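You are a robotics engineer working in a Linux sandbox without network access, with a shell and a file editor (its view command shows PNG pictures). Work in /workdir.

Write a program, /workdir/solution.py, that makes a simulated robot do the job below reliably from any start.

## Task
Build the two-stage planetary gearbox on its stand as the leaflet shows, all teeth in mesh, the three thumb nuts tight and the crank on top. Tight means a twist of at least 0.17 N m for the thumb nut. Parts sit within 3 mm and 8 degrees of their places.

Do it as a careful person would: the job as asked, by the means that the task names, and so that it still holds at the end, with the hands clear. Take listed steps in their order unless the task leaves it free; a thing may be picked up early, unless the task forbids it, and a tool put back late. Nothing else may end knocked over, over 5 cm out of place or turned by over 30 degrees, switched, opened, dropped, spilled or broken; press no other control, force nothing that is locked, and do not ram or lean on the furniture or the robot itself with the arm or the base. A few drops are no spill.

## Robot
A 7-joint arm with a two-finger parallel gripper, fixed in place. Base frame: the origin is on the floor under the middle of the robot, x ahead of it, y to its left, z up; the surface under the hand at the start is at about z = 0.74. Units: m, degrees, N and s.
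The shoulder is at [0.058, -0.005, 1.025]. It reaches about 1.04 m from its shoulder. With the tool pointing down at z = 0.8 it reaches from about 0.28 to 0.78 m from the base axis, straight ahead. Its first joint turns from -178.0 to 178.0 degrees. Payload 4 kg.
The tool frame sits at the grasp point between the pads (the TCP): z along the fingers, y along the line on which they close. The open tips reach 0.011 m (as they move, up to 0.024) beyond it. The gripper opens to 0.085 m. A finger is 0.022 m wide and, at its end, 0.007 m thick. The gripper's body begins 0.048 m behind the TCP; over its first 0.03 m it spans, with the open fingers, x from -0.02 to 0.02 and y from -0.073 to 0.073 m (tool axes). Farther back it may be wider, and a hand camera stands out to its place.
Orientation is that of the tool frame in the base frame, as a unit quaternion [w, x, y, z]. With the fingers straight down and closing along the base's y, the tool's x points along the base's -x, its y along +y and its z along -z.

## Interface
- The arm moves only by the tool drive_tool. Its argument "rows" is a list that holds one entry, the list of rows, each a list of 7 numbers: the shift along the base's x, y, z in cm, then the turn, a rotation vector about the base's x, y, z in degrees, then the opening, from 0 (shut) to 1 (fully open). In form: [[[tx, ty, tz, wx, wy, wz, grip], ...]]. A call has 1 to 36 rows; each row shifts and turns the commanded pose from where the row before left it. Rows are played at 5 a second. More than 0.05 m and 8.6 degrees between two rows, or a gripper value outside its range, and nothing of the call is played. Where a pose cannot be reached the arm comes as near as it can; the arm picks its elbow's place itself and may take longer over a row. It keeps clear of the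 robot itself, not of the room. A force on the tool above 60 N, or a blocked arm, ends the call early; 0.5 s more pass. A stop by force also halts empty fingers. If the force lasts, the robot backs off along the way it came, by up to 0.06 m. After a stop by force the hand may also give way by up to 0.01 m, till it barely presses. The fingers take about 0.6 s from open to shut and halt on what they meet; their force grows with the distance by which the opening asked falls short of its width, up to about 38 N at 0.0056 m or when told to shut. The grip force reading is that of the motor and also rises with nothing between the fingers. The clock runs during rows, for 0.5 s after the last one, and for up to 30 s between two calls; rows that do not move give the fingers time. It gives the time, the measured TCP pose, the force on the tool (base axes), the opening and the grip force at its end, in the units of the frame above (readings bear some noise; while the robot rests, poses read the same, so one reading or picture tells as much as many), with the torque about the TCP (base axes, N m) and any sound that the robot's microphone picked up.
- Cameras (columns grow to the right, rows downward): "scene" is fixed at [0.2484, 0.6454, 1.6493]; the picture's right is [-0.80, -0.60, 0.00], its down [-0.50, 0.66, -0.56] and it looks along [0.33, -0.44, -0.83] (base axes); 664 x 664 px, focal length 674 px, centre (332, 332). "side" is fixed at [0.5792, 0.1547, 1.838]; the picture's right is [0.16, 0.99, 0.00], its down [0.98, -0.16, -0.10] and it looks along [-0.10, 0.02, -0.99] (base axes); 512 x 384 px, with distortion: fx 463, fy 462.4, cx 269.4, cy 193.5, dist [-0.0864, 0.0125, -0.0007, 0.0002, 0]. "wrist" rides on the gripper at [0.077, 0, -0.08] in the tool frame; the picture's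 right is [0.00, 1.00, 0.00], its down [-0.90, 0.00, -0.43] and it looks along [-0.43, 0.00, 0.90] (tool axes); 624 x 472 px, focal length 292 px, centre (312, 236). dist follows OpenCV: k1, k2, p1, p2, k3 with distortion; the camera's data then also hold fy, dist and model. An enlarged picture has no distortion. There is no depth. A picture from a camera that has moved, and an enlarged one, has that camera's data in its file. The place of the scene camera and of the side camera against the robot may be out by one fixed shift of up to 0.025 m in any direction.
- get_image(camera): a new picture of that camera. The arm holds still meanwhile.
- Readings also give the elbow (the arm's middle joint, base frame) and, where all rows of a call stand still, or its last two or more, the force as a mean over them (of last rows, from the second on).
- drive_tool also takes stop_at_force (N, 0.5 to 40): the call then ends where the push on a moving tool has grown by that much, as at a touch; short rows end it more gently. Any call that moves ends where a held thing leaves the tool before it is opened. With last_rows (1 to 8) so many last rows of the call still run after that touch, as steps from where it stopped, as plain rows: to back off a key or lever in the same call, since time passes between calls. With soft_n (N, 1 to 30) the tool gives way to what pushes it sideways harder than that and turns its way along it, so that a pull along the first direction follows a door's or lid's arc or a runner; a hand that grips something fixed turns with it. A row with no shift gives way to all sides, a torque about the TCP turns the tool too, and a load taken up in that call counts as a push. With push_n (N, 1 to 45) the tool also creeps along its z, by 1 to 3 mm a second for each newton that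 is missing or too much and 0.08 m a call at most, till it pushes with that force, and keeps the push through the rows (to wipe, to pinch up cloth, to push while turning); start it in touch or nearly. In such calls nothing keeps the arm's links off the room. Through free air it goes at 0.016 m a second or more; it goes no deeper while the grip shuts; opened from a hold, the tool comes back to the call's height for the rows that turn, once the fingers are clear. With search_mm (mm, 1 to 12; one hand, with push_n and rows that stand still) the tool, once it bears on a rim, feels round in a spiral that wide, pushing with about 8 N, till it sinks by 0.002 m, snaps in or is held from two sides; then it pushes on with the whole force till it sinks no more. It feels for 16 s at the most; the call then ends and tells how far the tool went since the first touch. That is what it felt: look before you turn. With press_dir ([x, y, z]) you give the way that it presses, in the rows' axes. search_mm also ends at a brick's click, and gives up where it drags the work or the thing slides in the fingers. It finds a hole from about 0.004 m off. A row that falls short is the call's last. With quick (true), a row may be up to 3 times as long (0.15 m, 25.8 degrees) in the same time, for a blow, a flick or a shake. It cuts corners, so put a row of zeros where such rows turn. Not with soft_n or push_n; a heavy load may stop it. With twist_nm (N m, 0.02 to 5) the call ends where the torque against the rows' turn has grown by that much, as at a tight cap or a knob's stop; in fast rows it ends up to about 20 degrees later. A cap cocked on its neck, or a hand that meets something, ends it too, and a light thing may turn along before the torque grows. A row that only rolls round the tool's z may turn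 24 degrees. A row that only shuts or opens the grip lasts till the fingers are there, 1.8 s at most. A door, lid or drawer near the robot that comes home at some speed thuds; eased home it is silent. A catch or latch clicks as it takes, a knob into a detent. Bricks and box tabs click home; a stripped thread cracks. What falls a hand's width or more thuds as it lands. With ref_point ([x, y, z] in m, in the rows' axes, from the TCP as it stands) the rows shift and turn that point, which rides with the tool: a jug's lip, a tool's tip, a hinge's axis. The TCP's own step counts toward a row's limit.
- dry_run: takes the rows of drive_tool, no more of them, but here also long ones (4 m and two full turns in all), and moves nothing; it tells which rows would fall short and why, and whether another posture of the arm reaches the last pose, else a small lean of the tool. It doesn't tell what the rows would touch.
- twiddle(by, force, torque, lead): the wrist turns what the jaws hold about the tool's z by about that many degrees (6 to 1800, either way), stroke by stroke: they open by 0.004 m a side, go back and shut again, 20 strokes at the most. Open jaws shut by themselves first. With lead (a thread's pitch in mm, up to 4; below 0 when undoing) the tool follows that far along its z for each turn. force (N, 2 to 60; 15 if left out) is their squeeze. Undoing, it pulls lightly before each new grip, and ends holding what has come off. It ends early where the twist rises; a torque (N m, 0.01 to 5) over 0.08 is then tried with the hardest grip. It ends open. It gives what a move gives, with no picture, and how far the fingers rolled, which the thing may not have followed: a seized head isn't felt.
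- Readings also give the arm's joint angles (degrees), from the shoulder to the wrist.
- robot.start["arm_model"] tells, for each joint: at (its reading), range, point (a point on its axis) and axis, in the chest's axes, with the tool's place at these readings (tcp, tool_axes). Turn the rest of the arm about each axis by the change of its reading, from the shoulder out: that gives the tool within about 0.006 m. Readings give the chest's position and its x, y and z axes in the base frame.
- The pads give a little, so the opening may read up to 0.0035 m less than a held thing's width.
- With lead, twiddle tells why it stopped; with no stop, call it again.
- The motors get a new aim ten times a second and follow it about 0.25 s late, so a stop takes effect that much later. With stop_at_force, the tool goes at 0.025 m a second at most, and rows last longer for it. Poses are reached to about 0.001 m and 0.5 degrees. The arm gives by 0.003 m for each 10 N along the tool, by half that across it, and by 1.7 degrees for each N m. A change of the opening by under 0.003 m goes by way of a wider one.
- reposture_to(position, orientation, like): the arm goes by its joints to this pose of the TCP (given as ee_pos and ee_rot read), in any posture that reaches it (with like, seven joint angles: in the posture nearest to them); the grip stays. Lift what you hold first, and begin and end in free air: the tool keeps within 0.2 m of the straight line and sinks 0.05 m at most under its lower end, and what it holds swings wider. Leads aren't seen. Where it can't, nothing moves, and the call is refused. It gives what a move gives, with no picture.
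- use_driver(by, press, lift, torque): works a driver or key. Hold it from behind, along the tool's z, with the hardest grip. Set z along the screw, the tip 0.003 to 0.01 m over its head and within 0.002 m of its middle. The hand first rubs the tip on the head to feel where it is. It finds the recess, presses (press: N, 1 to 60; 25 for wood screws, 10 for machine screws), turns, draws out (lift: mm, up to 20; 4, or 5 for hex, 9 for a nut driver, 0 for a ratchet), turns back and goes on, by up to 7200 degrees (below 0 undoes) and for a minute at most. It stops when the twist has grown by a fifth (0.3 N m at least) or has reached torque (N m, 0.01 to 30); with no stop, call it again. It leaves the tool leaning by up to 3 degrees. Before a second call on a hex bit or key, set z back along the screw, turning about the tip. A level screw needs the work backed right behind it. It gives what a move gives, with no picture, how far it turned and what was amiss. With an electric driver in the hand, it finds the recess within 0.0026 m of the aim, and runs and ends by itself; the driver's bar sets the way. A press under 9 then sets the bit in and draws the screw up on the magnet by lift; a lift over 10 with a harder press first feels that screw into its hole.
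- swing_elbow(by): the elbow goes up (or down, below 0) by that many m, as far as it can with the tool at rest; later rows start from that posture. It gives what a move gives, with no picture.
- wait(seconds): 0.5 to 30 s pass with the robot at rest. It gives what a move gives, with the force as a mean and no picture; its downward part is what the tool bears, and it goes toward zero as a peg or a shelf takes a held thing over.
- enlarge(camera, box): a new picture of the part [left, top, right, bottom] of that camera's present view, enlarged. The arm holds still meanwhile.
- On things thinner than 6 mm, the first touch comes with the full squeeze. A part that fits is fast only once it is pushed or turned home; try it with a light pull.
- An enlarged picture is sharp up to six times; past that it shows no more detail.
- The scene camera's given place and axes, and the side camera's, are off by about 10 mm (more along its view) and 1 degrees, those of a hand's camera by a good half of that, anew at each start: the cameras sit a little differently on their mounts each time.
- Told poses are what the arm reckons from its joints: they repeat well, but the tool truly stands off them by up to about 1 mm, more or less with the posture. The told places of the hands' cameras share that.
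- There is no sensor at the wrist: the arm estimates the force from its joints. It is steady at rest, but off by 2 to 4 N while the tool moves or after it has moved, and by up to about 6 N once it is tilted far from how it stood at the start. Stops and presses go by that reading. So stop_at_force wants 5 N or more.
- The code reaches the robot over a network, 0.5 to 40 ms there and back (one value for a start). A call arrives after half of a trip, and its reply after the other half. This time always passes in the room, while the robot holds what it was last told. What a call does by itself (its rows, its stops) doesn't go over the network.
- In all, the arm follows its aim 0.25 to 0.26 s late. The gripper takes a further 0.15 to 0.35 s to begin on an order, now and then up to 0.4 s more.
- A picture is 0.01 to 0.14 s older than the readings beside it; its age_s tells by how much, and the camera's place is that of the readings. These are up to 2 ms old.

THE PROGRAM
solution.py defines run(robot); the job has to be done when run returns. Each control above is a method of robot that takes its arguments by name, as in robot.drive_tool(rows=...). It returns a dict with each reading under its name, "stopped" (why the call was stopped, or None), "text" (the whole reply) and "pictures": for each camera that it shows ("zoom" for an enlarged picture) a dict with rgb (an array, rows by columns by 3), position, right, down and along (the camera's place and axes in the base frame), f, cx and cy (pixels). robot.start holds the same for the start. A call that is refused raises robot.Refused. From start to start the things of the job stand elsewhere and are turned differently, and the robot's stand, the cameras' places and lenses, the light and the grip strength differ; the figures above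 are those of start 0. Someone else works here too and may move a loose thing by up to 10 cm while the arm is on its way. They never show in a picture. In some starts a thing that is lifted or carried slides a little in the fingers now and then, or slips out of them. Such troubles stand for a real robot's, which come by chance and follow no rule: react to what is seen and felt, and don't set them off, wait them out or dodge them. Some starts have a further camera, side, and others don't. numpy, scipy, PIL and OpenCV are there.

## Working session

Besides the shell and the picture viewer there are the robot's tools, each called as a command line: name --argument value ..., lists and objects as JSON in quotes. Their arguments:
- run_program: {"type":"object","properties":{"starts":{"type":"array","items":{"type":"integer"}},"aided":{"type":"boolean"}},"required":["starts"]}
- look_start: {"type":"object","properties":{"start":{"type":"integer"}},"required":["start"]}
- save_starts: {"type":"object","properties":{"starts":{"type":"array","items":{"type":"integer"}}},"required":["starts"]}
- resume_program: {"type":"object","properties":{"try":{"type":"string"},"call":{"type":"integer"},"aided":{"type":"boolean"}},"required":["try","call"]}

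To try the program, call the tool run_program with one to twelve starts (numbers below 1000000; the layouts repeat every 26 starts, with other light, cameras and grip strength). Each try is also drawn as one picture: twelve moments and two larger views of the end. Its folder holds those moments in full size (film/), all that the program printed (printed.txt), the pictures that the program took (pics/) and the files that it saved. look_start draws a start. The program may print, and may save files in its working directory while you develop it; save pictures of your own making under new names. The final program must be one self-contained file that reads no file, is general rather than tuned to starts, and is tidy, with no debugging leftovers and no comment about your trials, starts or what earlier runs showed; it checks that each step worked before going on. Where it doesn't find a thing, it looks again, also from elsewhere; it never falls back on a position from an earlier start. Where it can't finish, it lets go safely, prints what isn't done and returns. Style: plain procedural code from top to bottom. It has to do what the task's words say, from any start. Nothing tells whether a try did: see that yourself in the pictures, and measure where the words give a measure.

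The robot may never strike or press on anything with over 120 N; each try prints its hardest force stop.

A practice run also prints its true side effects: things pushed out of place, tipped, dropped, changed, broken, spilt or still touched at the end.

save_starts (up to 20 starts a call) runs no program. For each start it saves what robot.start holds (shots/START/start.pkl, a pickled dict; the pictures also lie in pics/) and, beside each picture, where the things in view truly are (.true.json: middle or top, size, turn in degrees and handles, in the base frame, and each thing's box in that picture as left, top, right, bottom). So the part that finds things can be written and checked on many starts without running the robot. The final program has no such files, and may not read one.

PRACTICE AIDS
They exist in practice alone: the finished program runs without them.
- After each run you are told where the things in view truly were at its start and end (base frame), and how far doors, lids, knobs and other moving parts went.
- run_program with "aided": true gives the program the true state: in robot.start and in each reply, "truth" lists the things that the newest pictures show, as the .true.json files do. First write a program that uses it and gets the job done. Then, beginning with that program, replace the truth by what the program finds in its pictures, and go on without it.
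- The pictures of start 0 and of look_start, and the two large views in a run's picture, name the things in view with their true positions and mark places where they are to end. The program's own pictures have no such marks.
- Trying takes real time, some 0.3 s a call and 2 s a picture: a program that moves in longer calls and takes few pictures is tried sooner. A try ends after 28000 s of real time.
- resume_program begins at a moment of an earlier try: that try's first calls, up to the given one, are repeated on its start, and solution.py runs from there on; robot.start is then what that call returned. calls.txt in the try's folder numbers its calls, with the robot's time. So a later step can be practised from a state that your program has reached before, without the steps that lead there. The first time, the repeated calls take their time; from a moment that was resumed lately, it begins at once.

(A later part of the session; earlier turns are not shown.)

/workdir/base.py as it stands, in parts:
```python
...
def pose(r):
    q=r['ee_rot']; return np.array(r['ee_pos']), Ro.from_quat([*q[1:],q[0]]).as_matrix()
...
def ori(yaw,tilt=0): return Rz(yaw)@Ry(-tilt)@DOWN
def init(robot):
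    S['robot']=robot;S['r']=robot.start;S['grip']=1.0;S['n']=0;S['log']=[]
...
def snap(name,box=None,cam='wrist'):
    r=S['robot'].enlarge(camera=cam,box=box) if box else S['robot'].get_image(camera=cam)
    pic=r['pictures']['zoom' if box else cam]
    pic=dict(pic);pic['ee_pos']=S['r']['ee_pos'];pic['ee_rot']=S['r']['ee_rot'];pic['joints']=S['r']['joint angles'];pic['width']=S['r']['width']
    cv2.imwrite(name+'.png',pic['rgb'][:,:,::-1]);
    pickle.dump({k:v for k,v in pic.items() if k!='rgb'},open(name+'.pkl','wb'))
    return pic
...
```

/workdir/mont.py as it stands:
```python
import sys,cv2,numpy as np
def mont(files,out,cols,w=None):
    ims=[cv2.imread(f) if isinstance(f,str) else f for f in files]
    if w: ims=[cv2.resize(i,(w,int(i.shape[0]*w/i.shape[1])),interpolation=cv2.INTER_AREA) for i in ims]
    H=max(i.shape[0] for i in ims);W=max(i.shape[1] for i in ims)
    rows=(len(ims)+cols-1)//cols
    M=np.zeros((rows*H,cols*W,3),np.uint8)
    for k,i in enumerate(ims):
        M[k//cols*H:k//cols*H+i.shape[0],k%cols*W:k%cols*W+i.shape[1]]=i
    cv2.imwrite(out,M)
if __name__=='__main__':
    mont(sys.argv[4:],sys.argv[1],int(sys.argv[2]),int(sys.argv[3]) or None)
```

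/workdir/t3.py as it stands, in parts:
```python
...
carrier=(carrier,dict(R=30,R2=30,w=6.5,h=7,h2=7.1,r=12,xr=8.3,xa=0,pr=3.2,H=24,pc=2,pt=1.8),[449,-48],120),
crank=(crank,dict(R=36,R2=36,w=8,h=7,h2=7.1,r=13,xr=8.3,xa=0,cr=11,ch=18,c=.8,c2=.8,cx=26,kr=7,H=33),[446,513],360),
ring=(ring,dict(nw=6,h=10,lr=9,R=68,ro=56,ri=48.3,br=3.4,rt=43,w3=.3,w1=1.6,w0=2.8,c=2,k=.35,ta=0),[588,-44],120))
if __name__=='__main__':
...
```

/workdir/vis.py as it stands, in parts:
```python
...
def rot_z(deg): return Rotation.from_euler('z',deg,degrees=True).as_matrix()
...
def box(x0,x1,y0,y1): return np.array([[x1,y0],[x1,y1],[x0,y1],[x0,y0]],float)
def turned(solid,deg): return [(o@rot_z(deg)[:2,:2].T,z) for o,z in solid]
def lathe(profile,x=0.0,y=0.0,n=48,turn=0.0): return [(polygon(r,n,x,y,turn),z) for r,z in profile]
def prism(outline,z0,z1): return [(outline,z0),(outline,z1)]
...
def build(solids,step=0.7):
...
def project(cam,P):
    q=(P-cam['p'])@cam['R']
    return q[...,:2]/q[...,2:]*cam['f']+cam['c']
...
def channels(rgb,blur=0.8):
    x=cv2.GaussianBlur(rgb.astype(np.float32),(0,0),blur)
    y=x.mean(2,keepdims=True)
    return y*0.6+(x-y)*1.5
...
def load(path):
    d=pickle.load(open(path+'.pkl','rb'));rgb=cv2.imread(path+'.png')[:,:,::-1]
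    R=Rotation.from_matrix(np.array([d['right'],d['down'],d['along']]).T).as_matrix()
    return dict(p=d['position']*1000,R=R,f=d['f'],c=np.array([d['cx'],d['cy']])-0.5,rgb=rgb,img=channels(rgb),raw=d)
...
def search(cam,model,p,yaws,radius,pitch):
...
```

View /workdir/tmp/a.png

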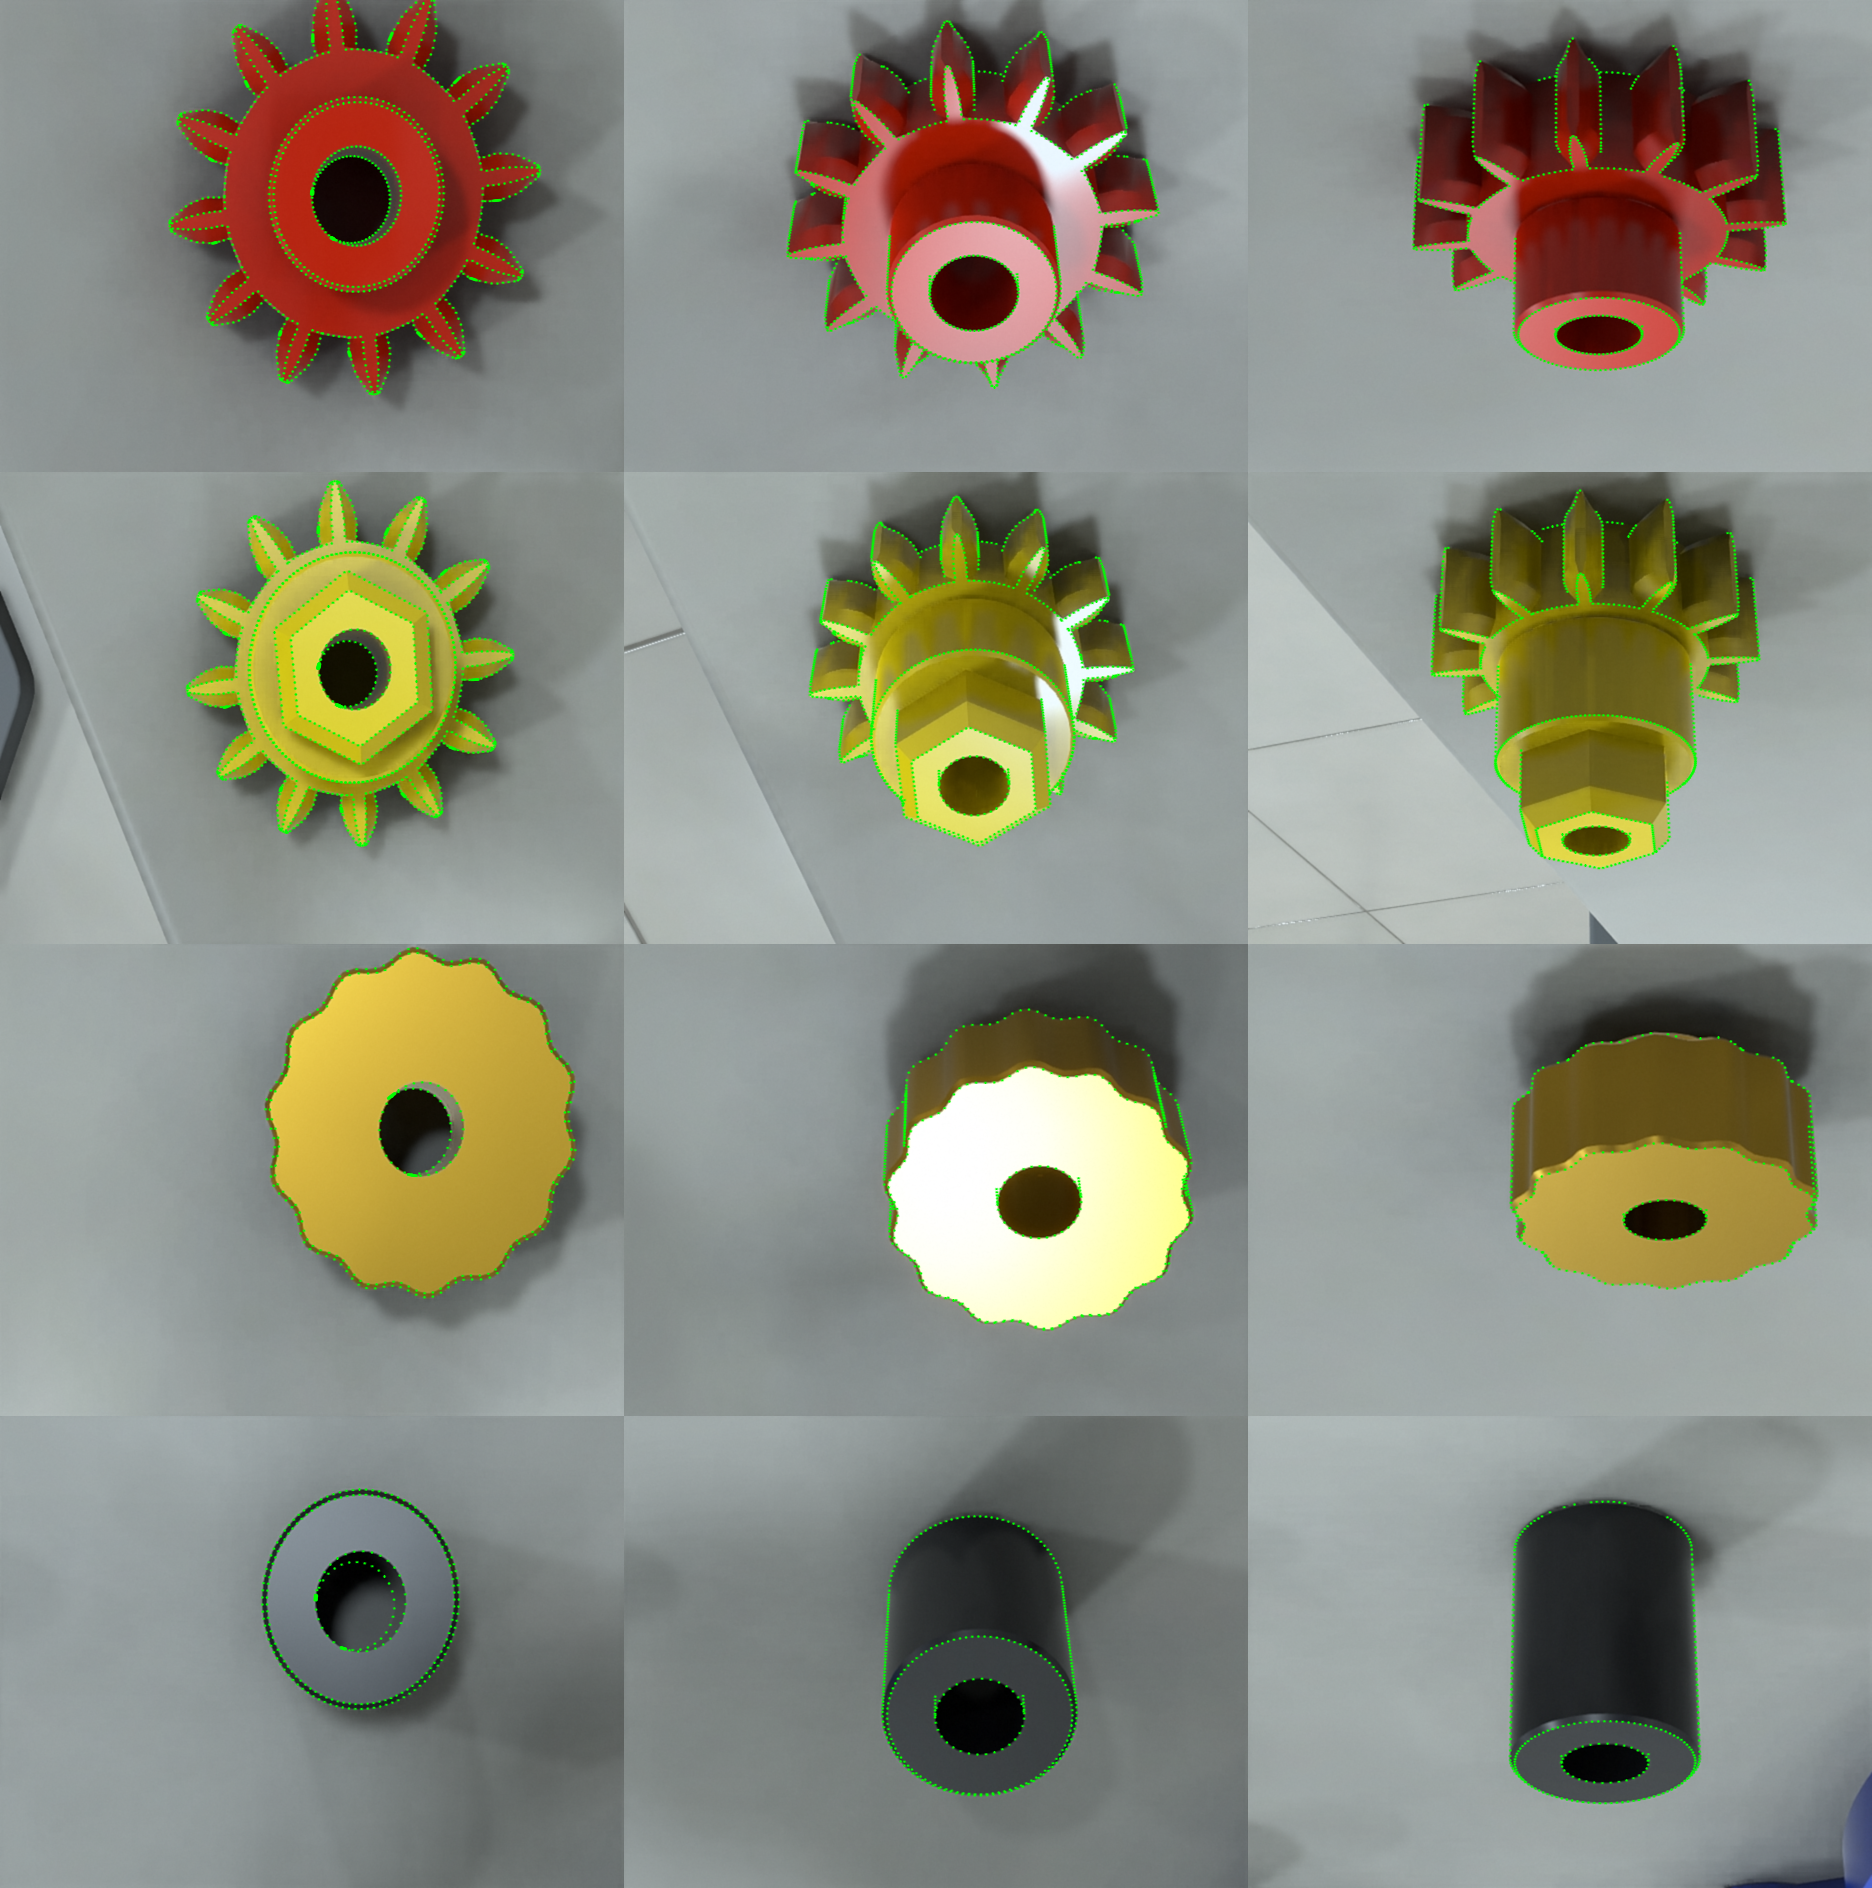

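View /workdir/tmp/b.png

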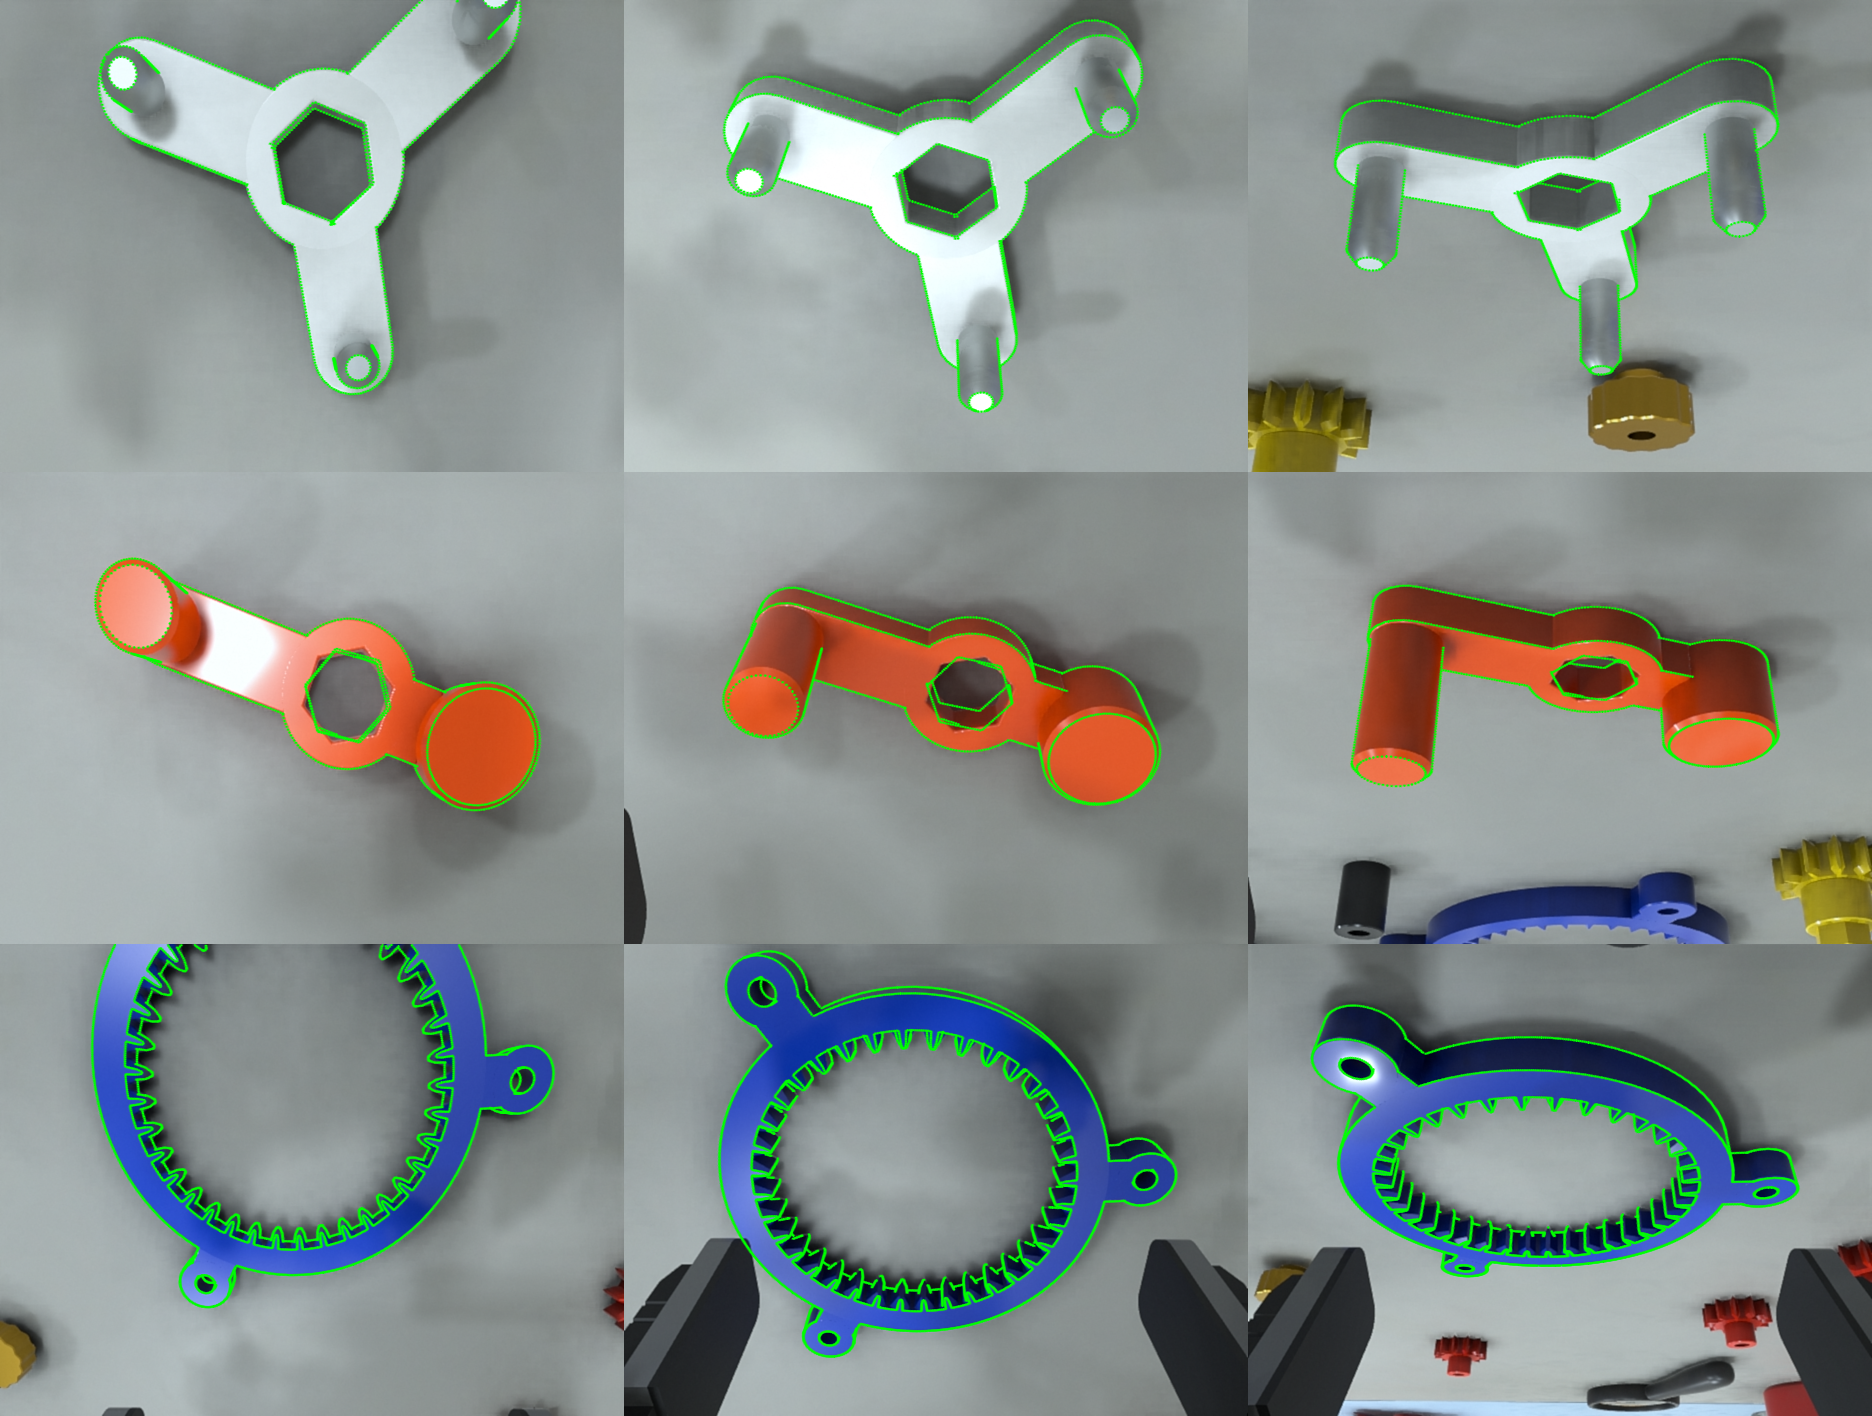

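```bash
cd /workdir; export OMP_NUM_THREADS=1 OPENBLAS_NUM_THREADS=1
sed -i "s/r=13,xr=8.3,xa=0,cr=11,ch=18/r=13,xr=8.6,xa=30,cr=11,ch=17/; s/dict(nw=6,h=10,lr=9,R=68,ro=56,ri=48.3,br=3.4,rt=43,w3=.3,w1=1.6,w0=2.8,c=2,k=.35,ta=0),\[588,-44\]/dict(nw=7,h=10,lr=9,R=68,ro=57.1,ri=48,br=3.4,rt=43.1,w3=.5,w1=1.6,w0=2.6,c=1.6,k=.4,ta=0),[577,-45]/" t3.py
python3 t3.py crank ring 2>&1 | grep "{" > tmp/o1 &
cat > t4.py <<'E'
from vis import *
from mont import mont
import json
def stand():
    S=[prism(box(-90.5,92,-105,105),-18,0),lathe([(40.1,0),(40.1,4.7)],n=96),lathe([(6.1,4.7),(6.1,11.7)],n=32),lathe([(3,11.7),(3,72.8),(1.5,74.9)],n=24)]
    for a in (0,120,240): S+=[turned(lathe([(10.05,0),(10.05,12.7)],68),a),turned(lathe([(3,12.7),(3,63.5),(2.05,65.9)],68,n=24),a)]
    return S
m=build(stand(),2)
def cam_of(d):
    R=Rotation.from_matrix(np.array([d['right'],d['down'],d['along']]).T).as_matrix()
    return dict(p=d['position']*1000,R=R,f=d['f'],c=np.array([d['cx'],d['cy']])-0.5,rgb=d['rgb'],img=channels(d['rgb']))
def rect(cam,p,R,xs,ys,z):
    X,Y=np.meshgrid(xs,ys,indexing='ij');uv=project(cam,np.dstack([X,Y,0*X+z])@R.T+p).astype(np.float32)
    return cv2.remap(cam['rgb'],uv[...,0],uv[...,1],cv2.INTER_LINEAR)
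ims=[];allp={}
for s in range(13):
    d=pickle.load(open(f'shots/{s}/start.pkl','rb'));cam=cam_of(d['pictures']['scene'])
    xs=np.arange(-200,1000,2.);ys=np.arange(-900,900,2.);im=rect(cam,np.zeros(3),np.eye(3),xs,ys,763).astype(float)
    blue=((im[...,2]>1.5*im[...,0]+10)&(im[...,2]>1.35*im[...,1])).astype(np.float32)
    k=np.hypot(*np.mgrid[-25:26,-25:26])*2;ker=((k<38)*1.0-((k>43)&(k<50))*1.0).astype(np.float32)
    sc=cv2.filter2D(blue,-1,ker/(k<38).sum());i,j=np.unravel_index(sc.argmax(),sc.shape)
    b=search(cam,m,np.array([xs[i],ys[j],758.]),np.arange(-90,91,2),6,2)
    b=search(cam,m,b[1],b[2]+np.arange(-2,2.1,.5),2,.5)
    T=json.load(open(f'shots/{s}/pics/000_scene.true.json'))['things']
    R=rot_z(b[2]);print(s,round(sc.max(),2),round(b[0],2),b[1],b[2],'robot in stand',R.T@(-b[1]))
    for t in T: allp.setdefault(t['name'],[]).append([*(R.T@(np.array(t['centre'])*1000-b[1]))[:2],np.hypot(*t['centre'][:2])*1000])
    if s in (0,2,3,4,5,9): ims.append(np.ascontiguousarray(rect(cam,b[1],R,np.arange(450,-300,-1.5),np.arange(600,-800,-1.5),-18)[:,:,::-1]))
for k,v in allp.items(): v=np.array(v);print(k,v.min(0),v.max(0),(v[:,2]>770).mean())
mont(ims,'tmp/a.png',2)
E
python3 t4.py; wait; cat tmp/o1
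```

```text
0 0.97 0.59 [562.5 156.  758. ] 0.5 robot in stand [-563.84  -151.085 -758.   ]
1 0.96 0.55 [434.5 378.5 758. ] 45.0 robot in stand [-574.878   39.598 -758.   ]
2 0.94 0.57 [633.5 167.5 758. ] 0.0 robot in stand [-633.5 -167.5 -758. ]
3 0.95 0.58 [561.    7.5 758. ] 0.5 robot in stand [-561.044   -2.604 -758.   ]
4 0.86 0.46 [595.5  47.5 758. ] -1.5 robot in stand [-594.053  -63.072 -758.   ]
5 0.89 0.63 [ 389.5 -414.5  758. ] -44.5 robot in stand [-568.338   22.638 -758.   ]
6 0.96 0.6 [ 511.  -196.5  758. ] -45.0 robot in stand [-500.278 -222.385 -758.   ]
7 0.89 0.44 [647. 254. 758.] -0.5 robot in stand [-644.759 -259.636 -758.   ]
8 0.95 0.55 [543.  191.5 758. ] -0.5 robot in stand [-541.308 -196.231 -758.   ]
9 0.94 0.54 [628. -10. 758.] -0.5 robot in stand [-628.063    4.519 -758.   ]
10 0.95 0.55 [546.  177.5 758. ] 46.0 robot in stand [-506.966  269.458 -758.   ]
11 0.88 0.54 [518.  272.5 758. ] -1.0 robot in stand [-513.165 -281.499 -758.   ]
12 0.9 0.46 [396.  389.5 758. ] 45.0 robot in stand [-555.432    4.596 -758.   ]
planet gear [-196.478 -470.5    370.309] [226.408 447.083 979.306] 0.3076923076923077
planet carrier [-218.88  -424.624  331.441] [ 18.307 315.288 834.411] 0.038461538461538464
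sun gear [-226.063 -428.153  392.674] [177.969 400.619 841.314] 0.23076923076923078
ring gear [ -41.515 -249.059  519.119] [ 41.383 251.376 782.944] 0.038461538461538464
spacer [-225.577 -248.902  348.174] [102.999 399.162 705.822] 0.0
crank [-195.13   214.163  521.078] [ 19.445 422.963 755.308] 0.0
[448.073 515.15  740.306 205.494  -0.009   0.197  -0.009   0.134  -0.008  -0.366  -0.      0.053  -0.518  -0.002  -0.051   0.078] {'R': 36.04, 'R2': 36.06, 'w': 6.98, 'h': 7.44, 'h2': 7.52, 'r': 12.96, 'xr': 8.63, 'xa': 29.91, 'cr': 11.03, 'ch': 15.7, 'c': 0.0, 'c2': 0.92, 'cx': 26.03, 'kr': 6.47, 'H': 32.79}
[577.296 -43.793 740.265   3.069  -0.002  -0.08    0.001  -0.143   0.008   0.003   0.043  -0.002  -0.251  -0.206   0.01    0.002] {'nw': 6.96, 'h': 9.79, 'lr': 8.86, 'R': 68.03, 'ro': 57.08, 'ri': 47.88, 'br': 3.39, 'rt': 43.08, 'w3': 0.74, 'w1': 2.13, 'w0': 3.45, 'c': 1.52, 'k': 0.33, 'ta': 0.02}
```

View /workdir/tmp/a.png

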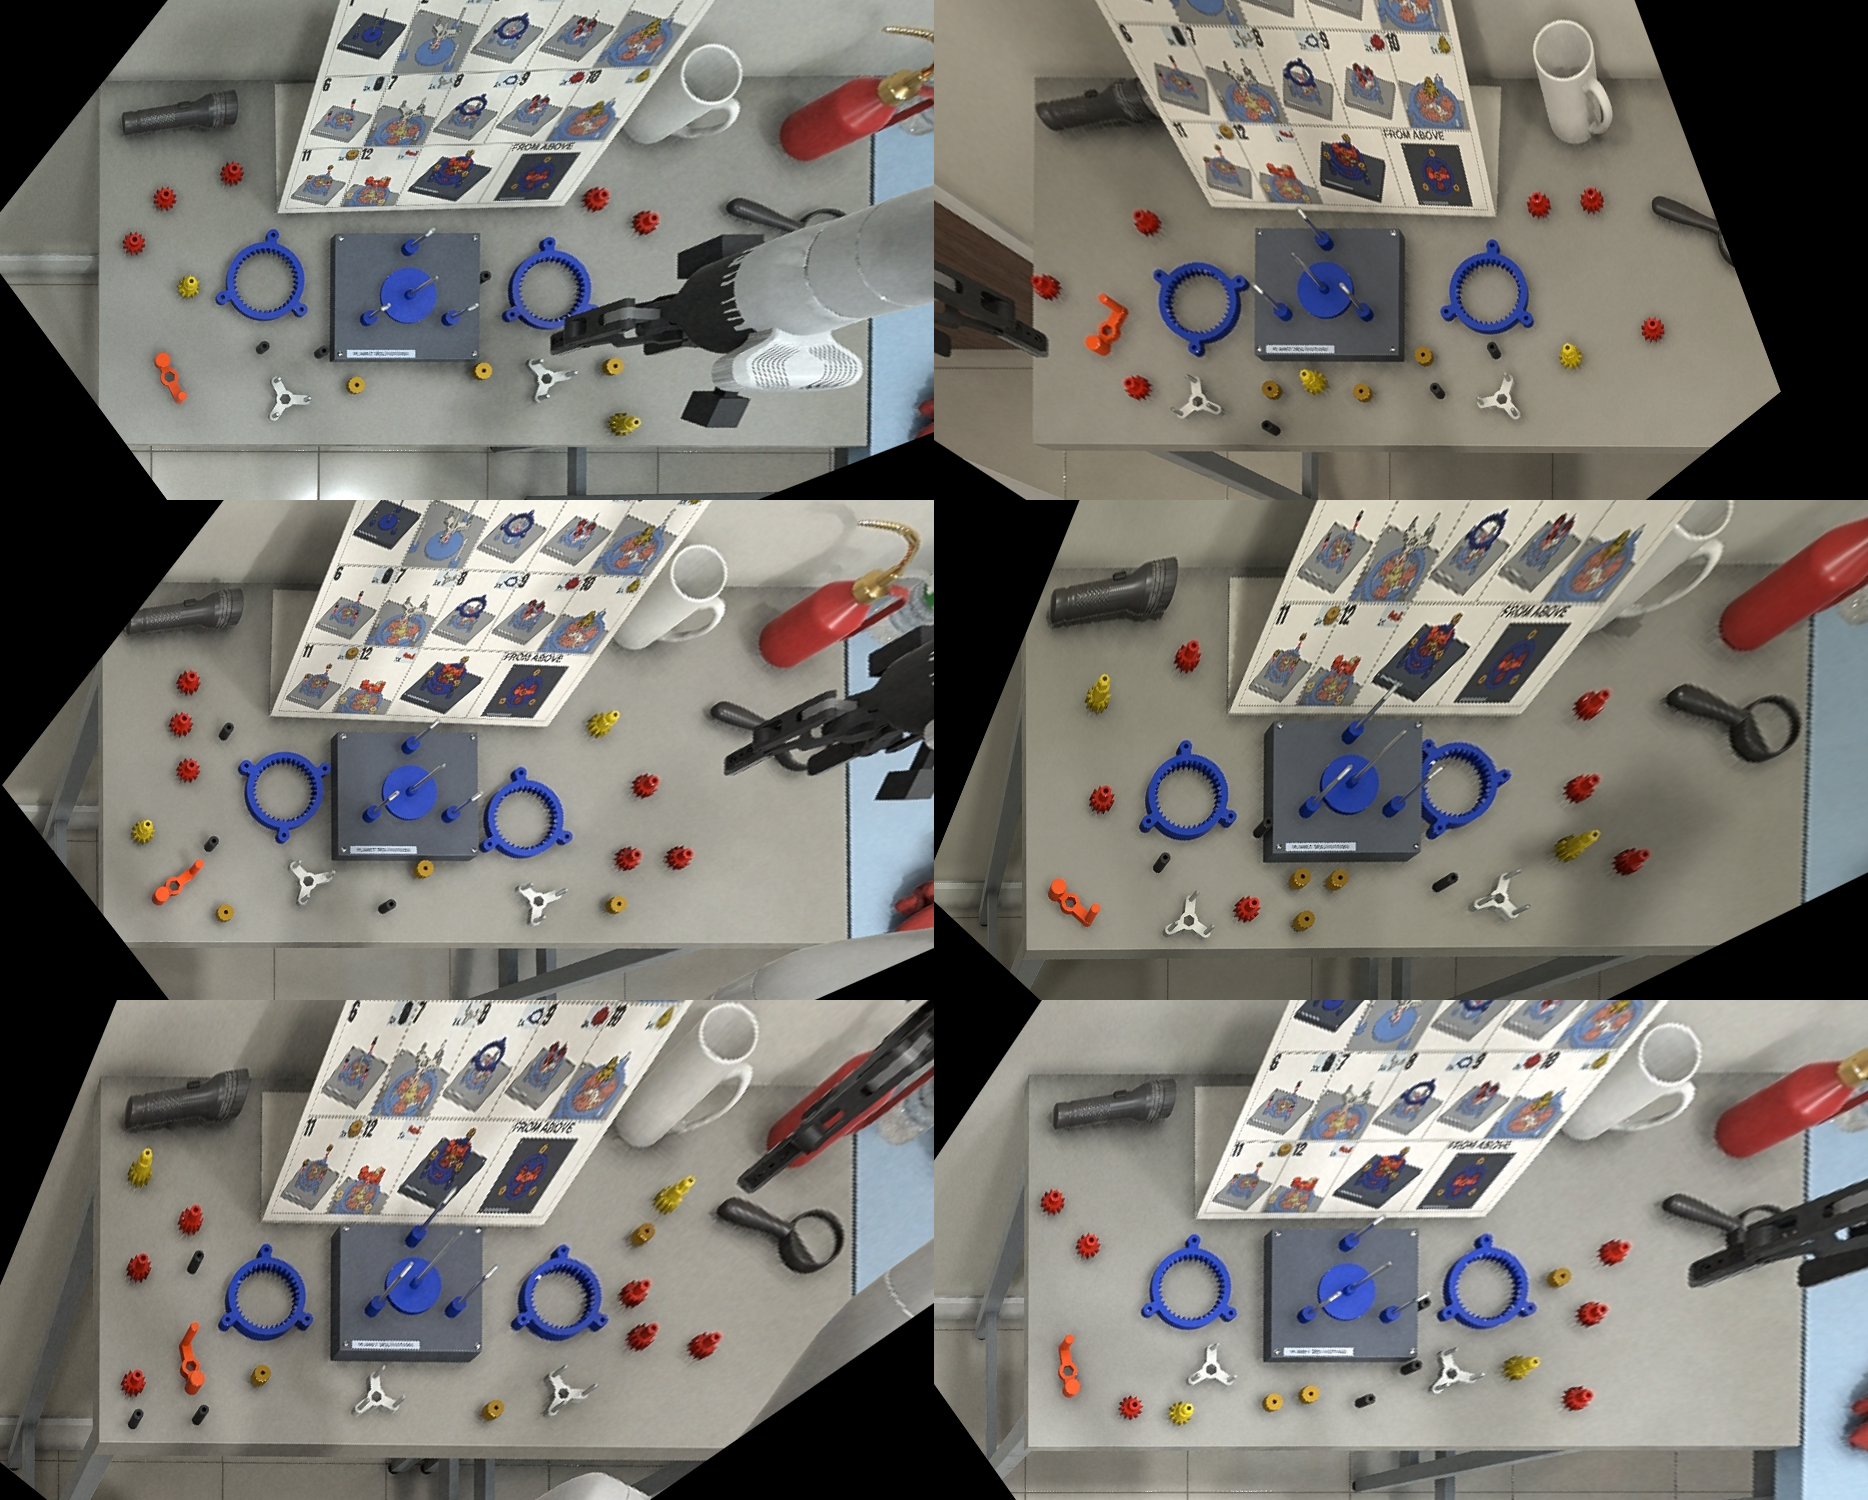

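```bash
cd /workdir; cat > e3.py <<'E'
def run(robot):
    import sys
    sys.stdout=open('log.txt','w')
    init(robot)
    cmd=pose(robot.start)[0].copy()
    cR=pose(robot.start)[1].copy()
    def mv(p,R,n,g=0.2,hold=0,tag='',**kw):
        nonlocal cmd,cR
        d=(np.array(p)-cmd)*100/n;w=Ro.from_matrix(R@cR.T).as_rotvec(degrees=True)/n
        r=robot.drive_tool(rows=[[[*map(float,d),*map(float,w),g]]*n+[[0,0,0,0,0,0,g]]*hold],**kw);cmd=np.array(p,float);cR=R
        S['r']=r;p1,R1=pose(r)
        print(tag,n,hold,'err',((p1-cmd)*1000).round(1),Ro.from_matrix(R1@R.T).as_rotvec(degrees=True).round(1),r['contact_force'],r['time_s'],r['stopped'],r['width'])
        return r
    R=ori(-90);c=np.array([0.5,0.05,0.9])
    mv(c,R,14)
    rng=np.random.default_rng(0)
    for i in range(8):
        d=rng.normal(size=3)*0.015;mv(c+d,R,2,hold=0,tag='fast');mv(c+d,R,1,hold=3,tag='  hold')
    for i in range(8):
        d=rng.normal(size=3)*0.008;mv(c+d,R,10,hold=2,tag='slow')
    for i in range(8):
        d=rng.normal(size=3)*0.002;mv(c+d,R,1,hold=2,tag='small')
    mv(c,R,1,hold=2)
    for i in range(16):
        mv(c+[0,0,-0.002*i],R,1,tag='down')
    for i in range(12):
        mv(c+[0,0.0003*i,-0.03],R,1,tag='y')
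    for i in range(12):
        mv(c+[0.0003*i,0.0033,-0.03],R,1,tag='x')
    mv([0.39,0.15,0.9],R,4)
    for g in (0.0,0.17,0.3,0.5,1):
        mv([0.39,0.15,0.78],R,4,g=g,hold=2)
        snap(f'fing{g}',[162,200,462,427])
        r=mv([0.39,0.15,0.745],R,18,g=g,stop_at_force=5);print(r['text'][:260])
        cmd=pose(r)[0];r=robot.wait(seconds=0.5);print(r['ee_pos'],r['contact_force'])
        mv(cmd+[0,0,0.01],R,1,g=g,hold=2,tag='after')
    mv([0.39,0.15,0.95],R,5,g=1)
    for k,(p,yaw) in enumerate([([0.5,0.0,1.1],-10),([0.5,0.35,1.1],-10),([0.55,0.5,1.05],-60)]):
        mv(p,ori(yaw),14,g=1,hold=2);snap(f'leaf{k}')
    sys.stdout.flush()
E
cat base.py e3.py > solution.py
```

```text
(no output)
```

run_program --starts '[0]'

```text
start 0: the program ran to its end; ended at 130 s after 107 calls; force stops 0; side effects: none; picture: runs/005_start0/film.png
truly, at the start (base frame, m): planet gear middle [0.752, 0.423, 0.75], turned 27.0 degrees; planet gear middle [0.648, 0.568, 0.75], turned -42.0 degrees; planet gear middle [0.715, 0.522, 0.75], turned -15.0 degrees; planet carrier middle [0.41, 0.347, 0.752], turned -123.0 degrees; sun gear middle [0.583, 0.486, 0.755], turned 174.0 degrees; ring gear middle [0.602, 0.372, 0.745], turned -99.0 degrees; planet gear middle [0.677, -0.183, 0.75], turned 79.0 degrees; planet gear middle [0.521, -0.264, 0.75], turned 128.0 degrees; planet gear middle [0.712, -0.111, 0.75], turned 61.0 degrees; planet carrier middle [0.449, -0.048, 0.752], turned 11.0 degrees; sun gear middle [0.38, -0.152, 0.755], turned 46.0 degrees; ring gear middle [0.588, -0.044, 0.745], turned -87.0 degrees; spacer middle [0.485, 0.291, 0.75], turned 9.0 degrees; spacer middle [0.492, 0.377, 0.75], turned 100.0 degrees; spacer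 middle [0.594, 0.057, 0.75], turned 35.0 degrees; crank middle [0.446, 0.513, 0.757], turned -155.0 degrees
truly, at the end (base frame, m): planet gear middle [0.752, 0.423, 0.75], turned 27.0 degrees; planet gear middle [0.648, 0.568, 0.75], turned -42.0 degrees; planet gear middle [0.715, 0.522, 0.75], turned -15.0 degrees; planet carrier middle [0.41, 0.347, 0.752], turned -123.0 degrees; sun gear middle [0.583, 0.486, 0.755], turned 174.0 degrees; ring gear middle [0.602, 0.372, 0.745], turned -99.0 degrees; planet gear middle [0.677, -0.183, 0.75], turned 79.0 degrees; planet gear middle [0.521, -0.264, 0.75], turned 128.0 degrees; planet gear middle [0.712, -0.111, 0.75], turned 61.0 degrees; planet carrier middle [0.449, -0.048, 0.752], turned 11.0 degrees; sun gear middle [0.38, -0.152, 0.755], turned 46.0 degrees; ring gear middle [0.588, -0.044, 0.745], turned -87.0 degrees; spacer middle [0.485, 0.291, 0.75], turned 9.0 degrees; spacer middle [0.492, 0.377, 0.75], turned 100.0 degrees; spacer middle [0.594, 0.057, 0.75], turned 35.0 degrees; crank middle [0.446, 0.513, 0.757], turned -155.0 degrees
```

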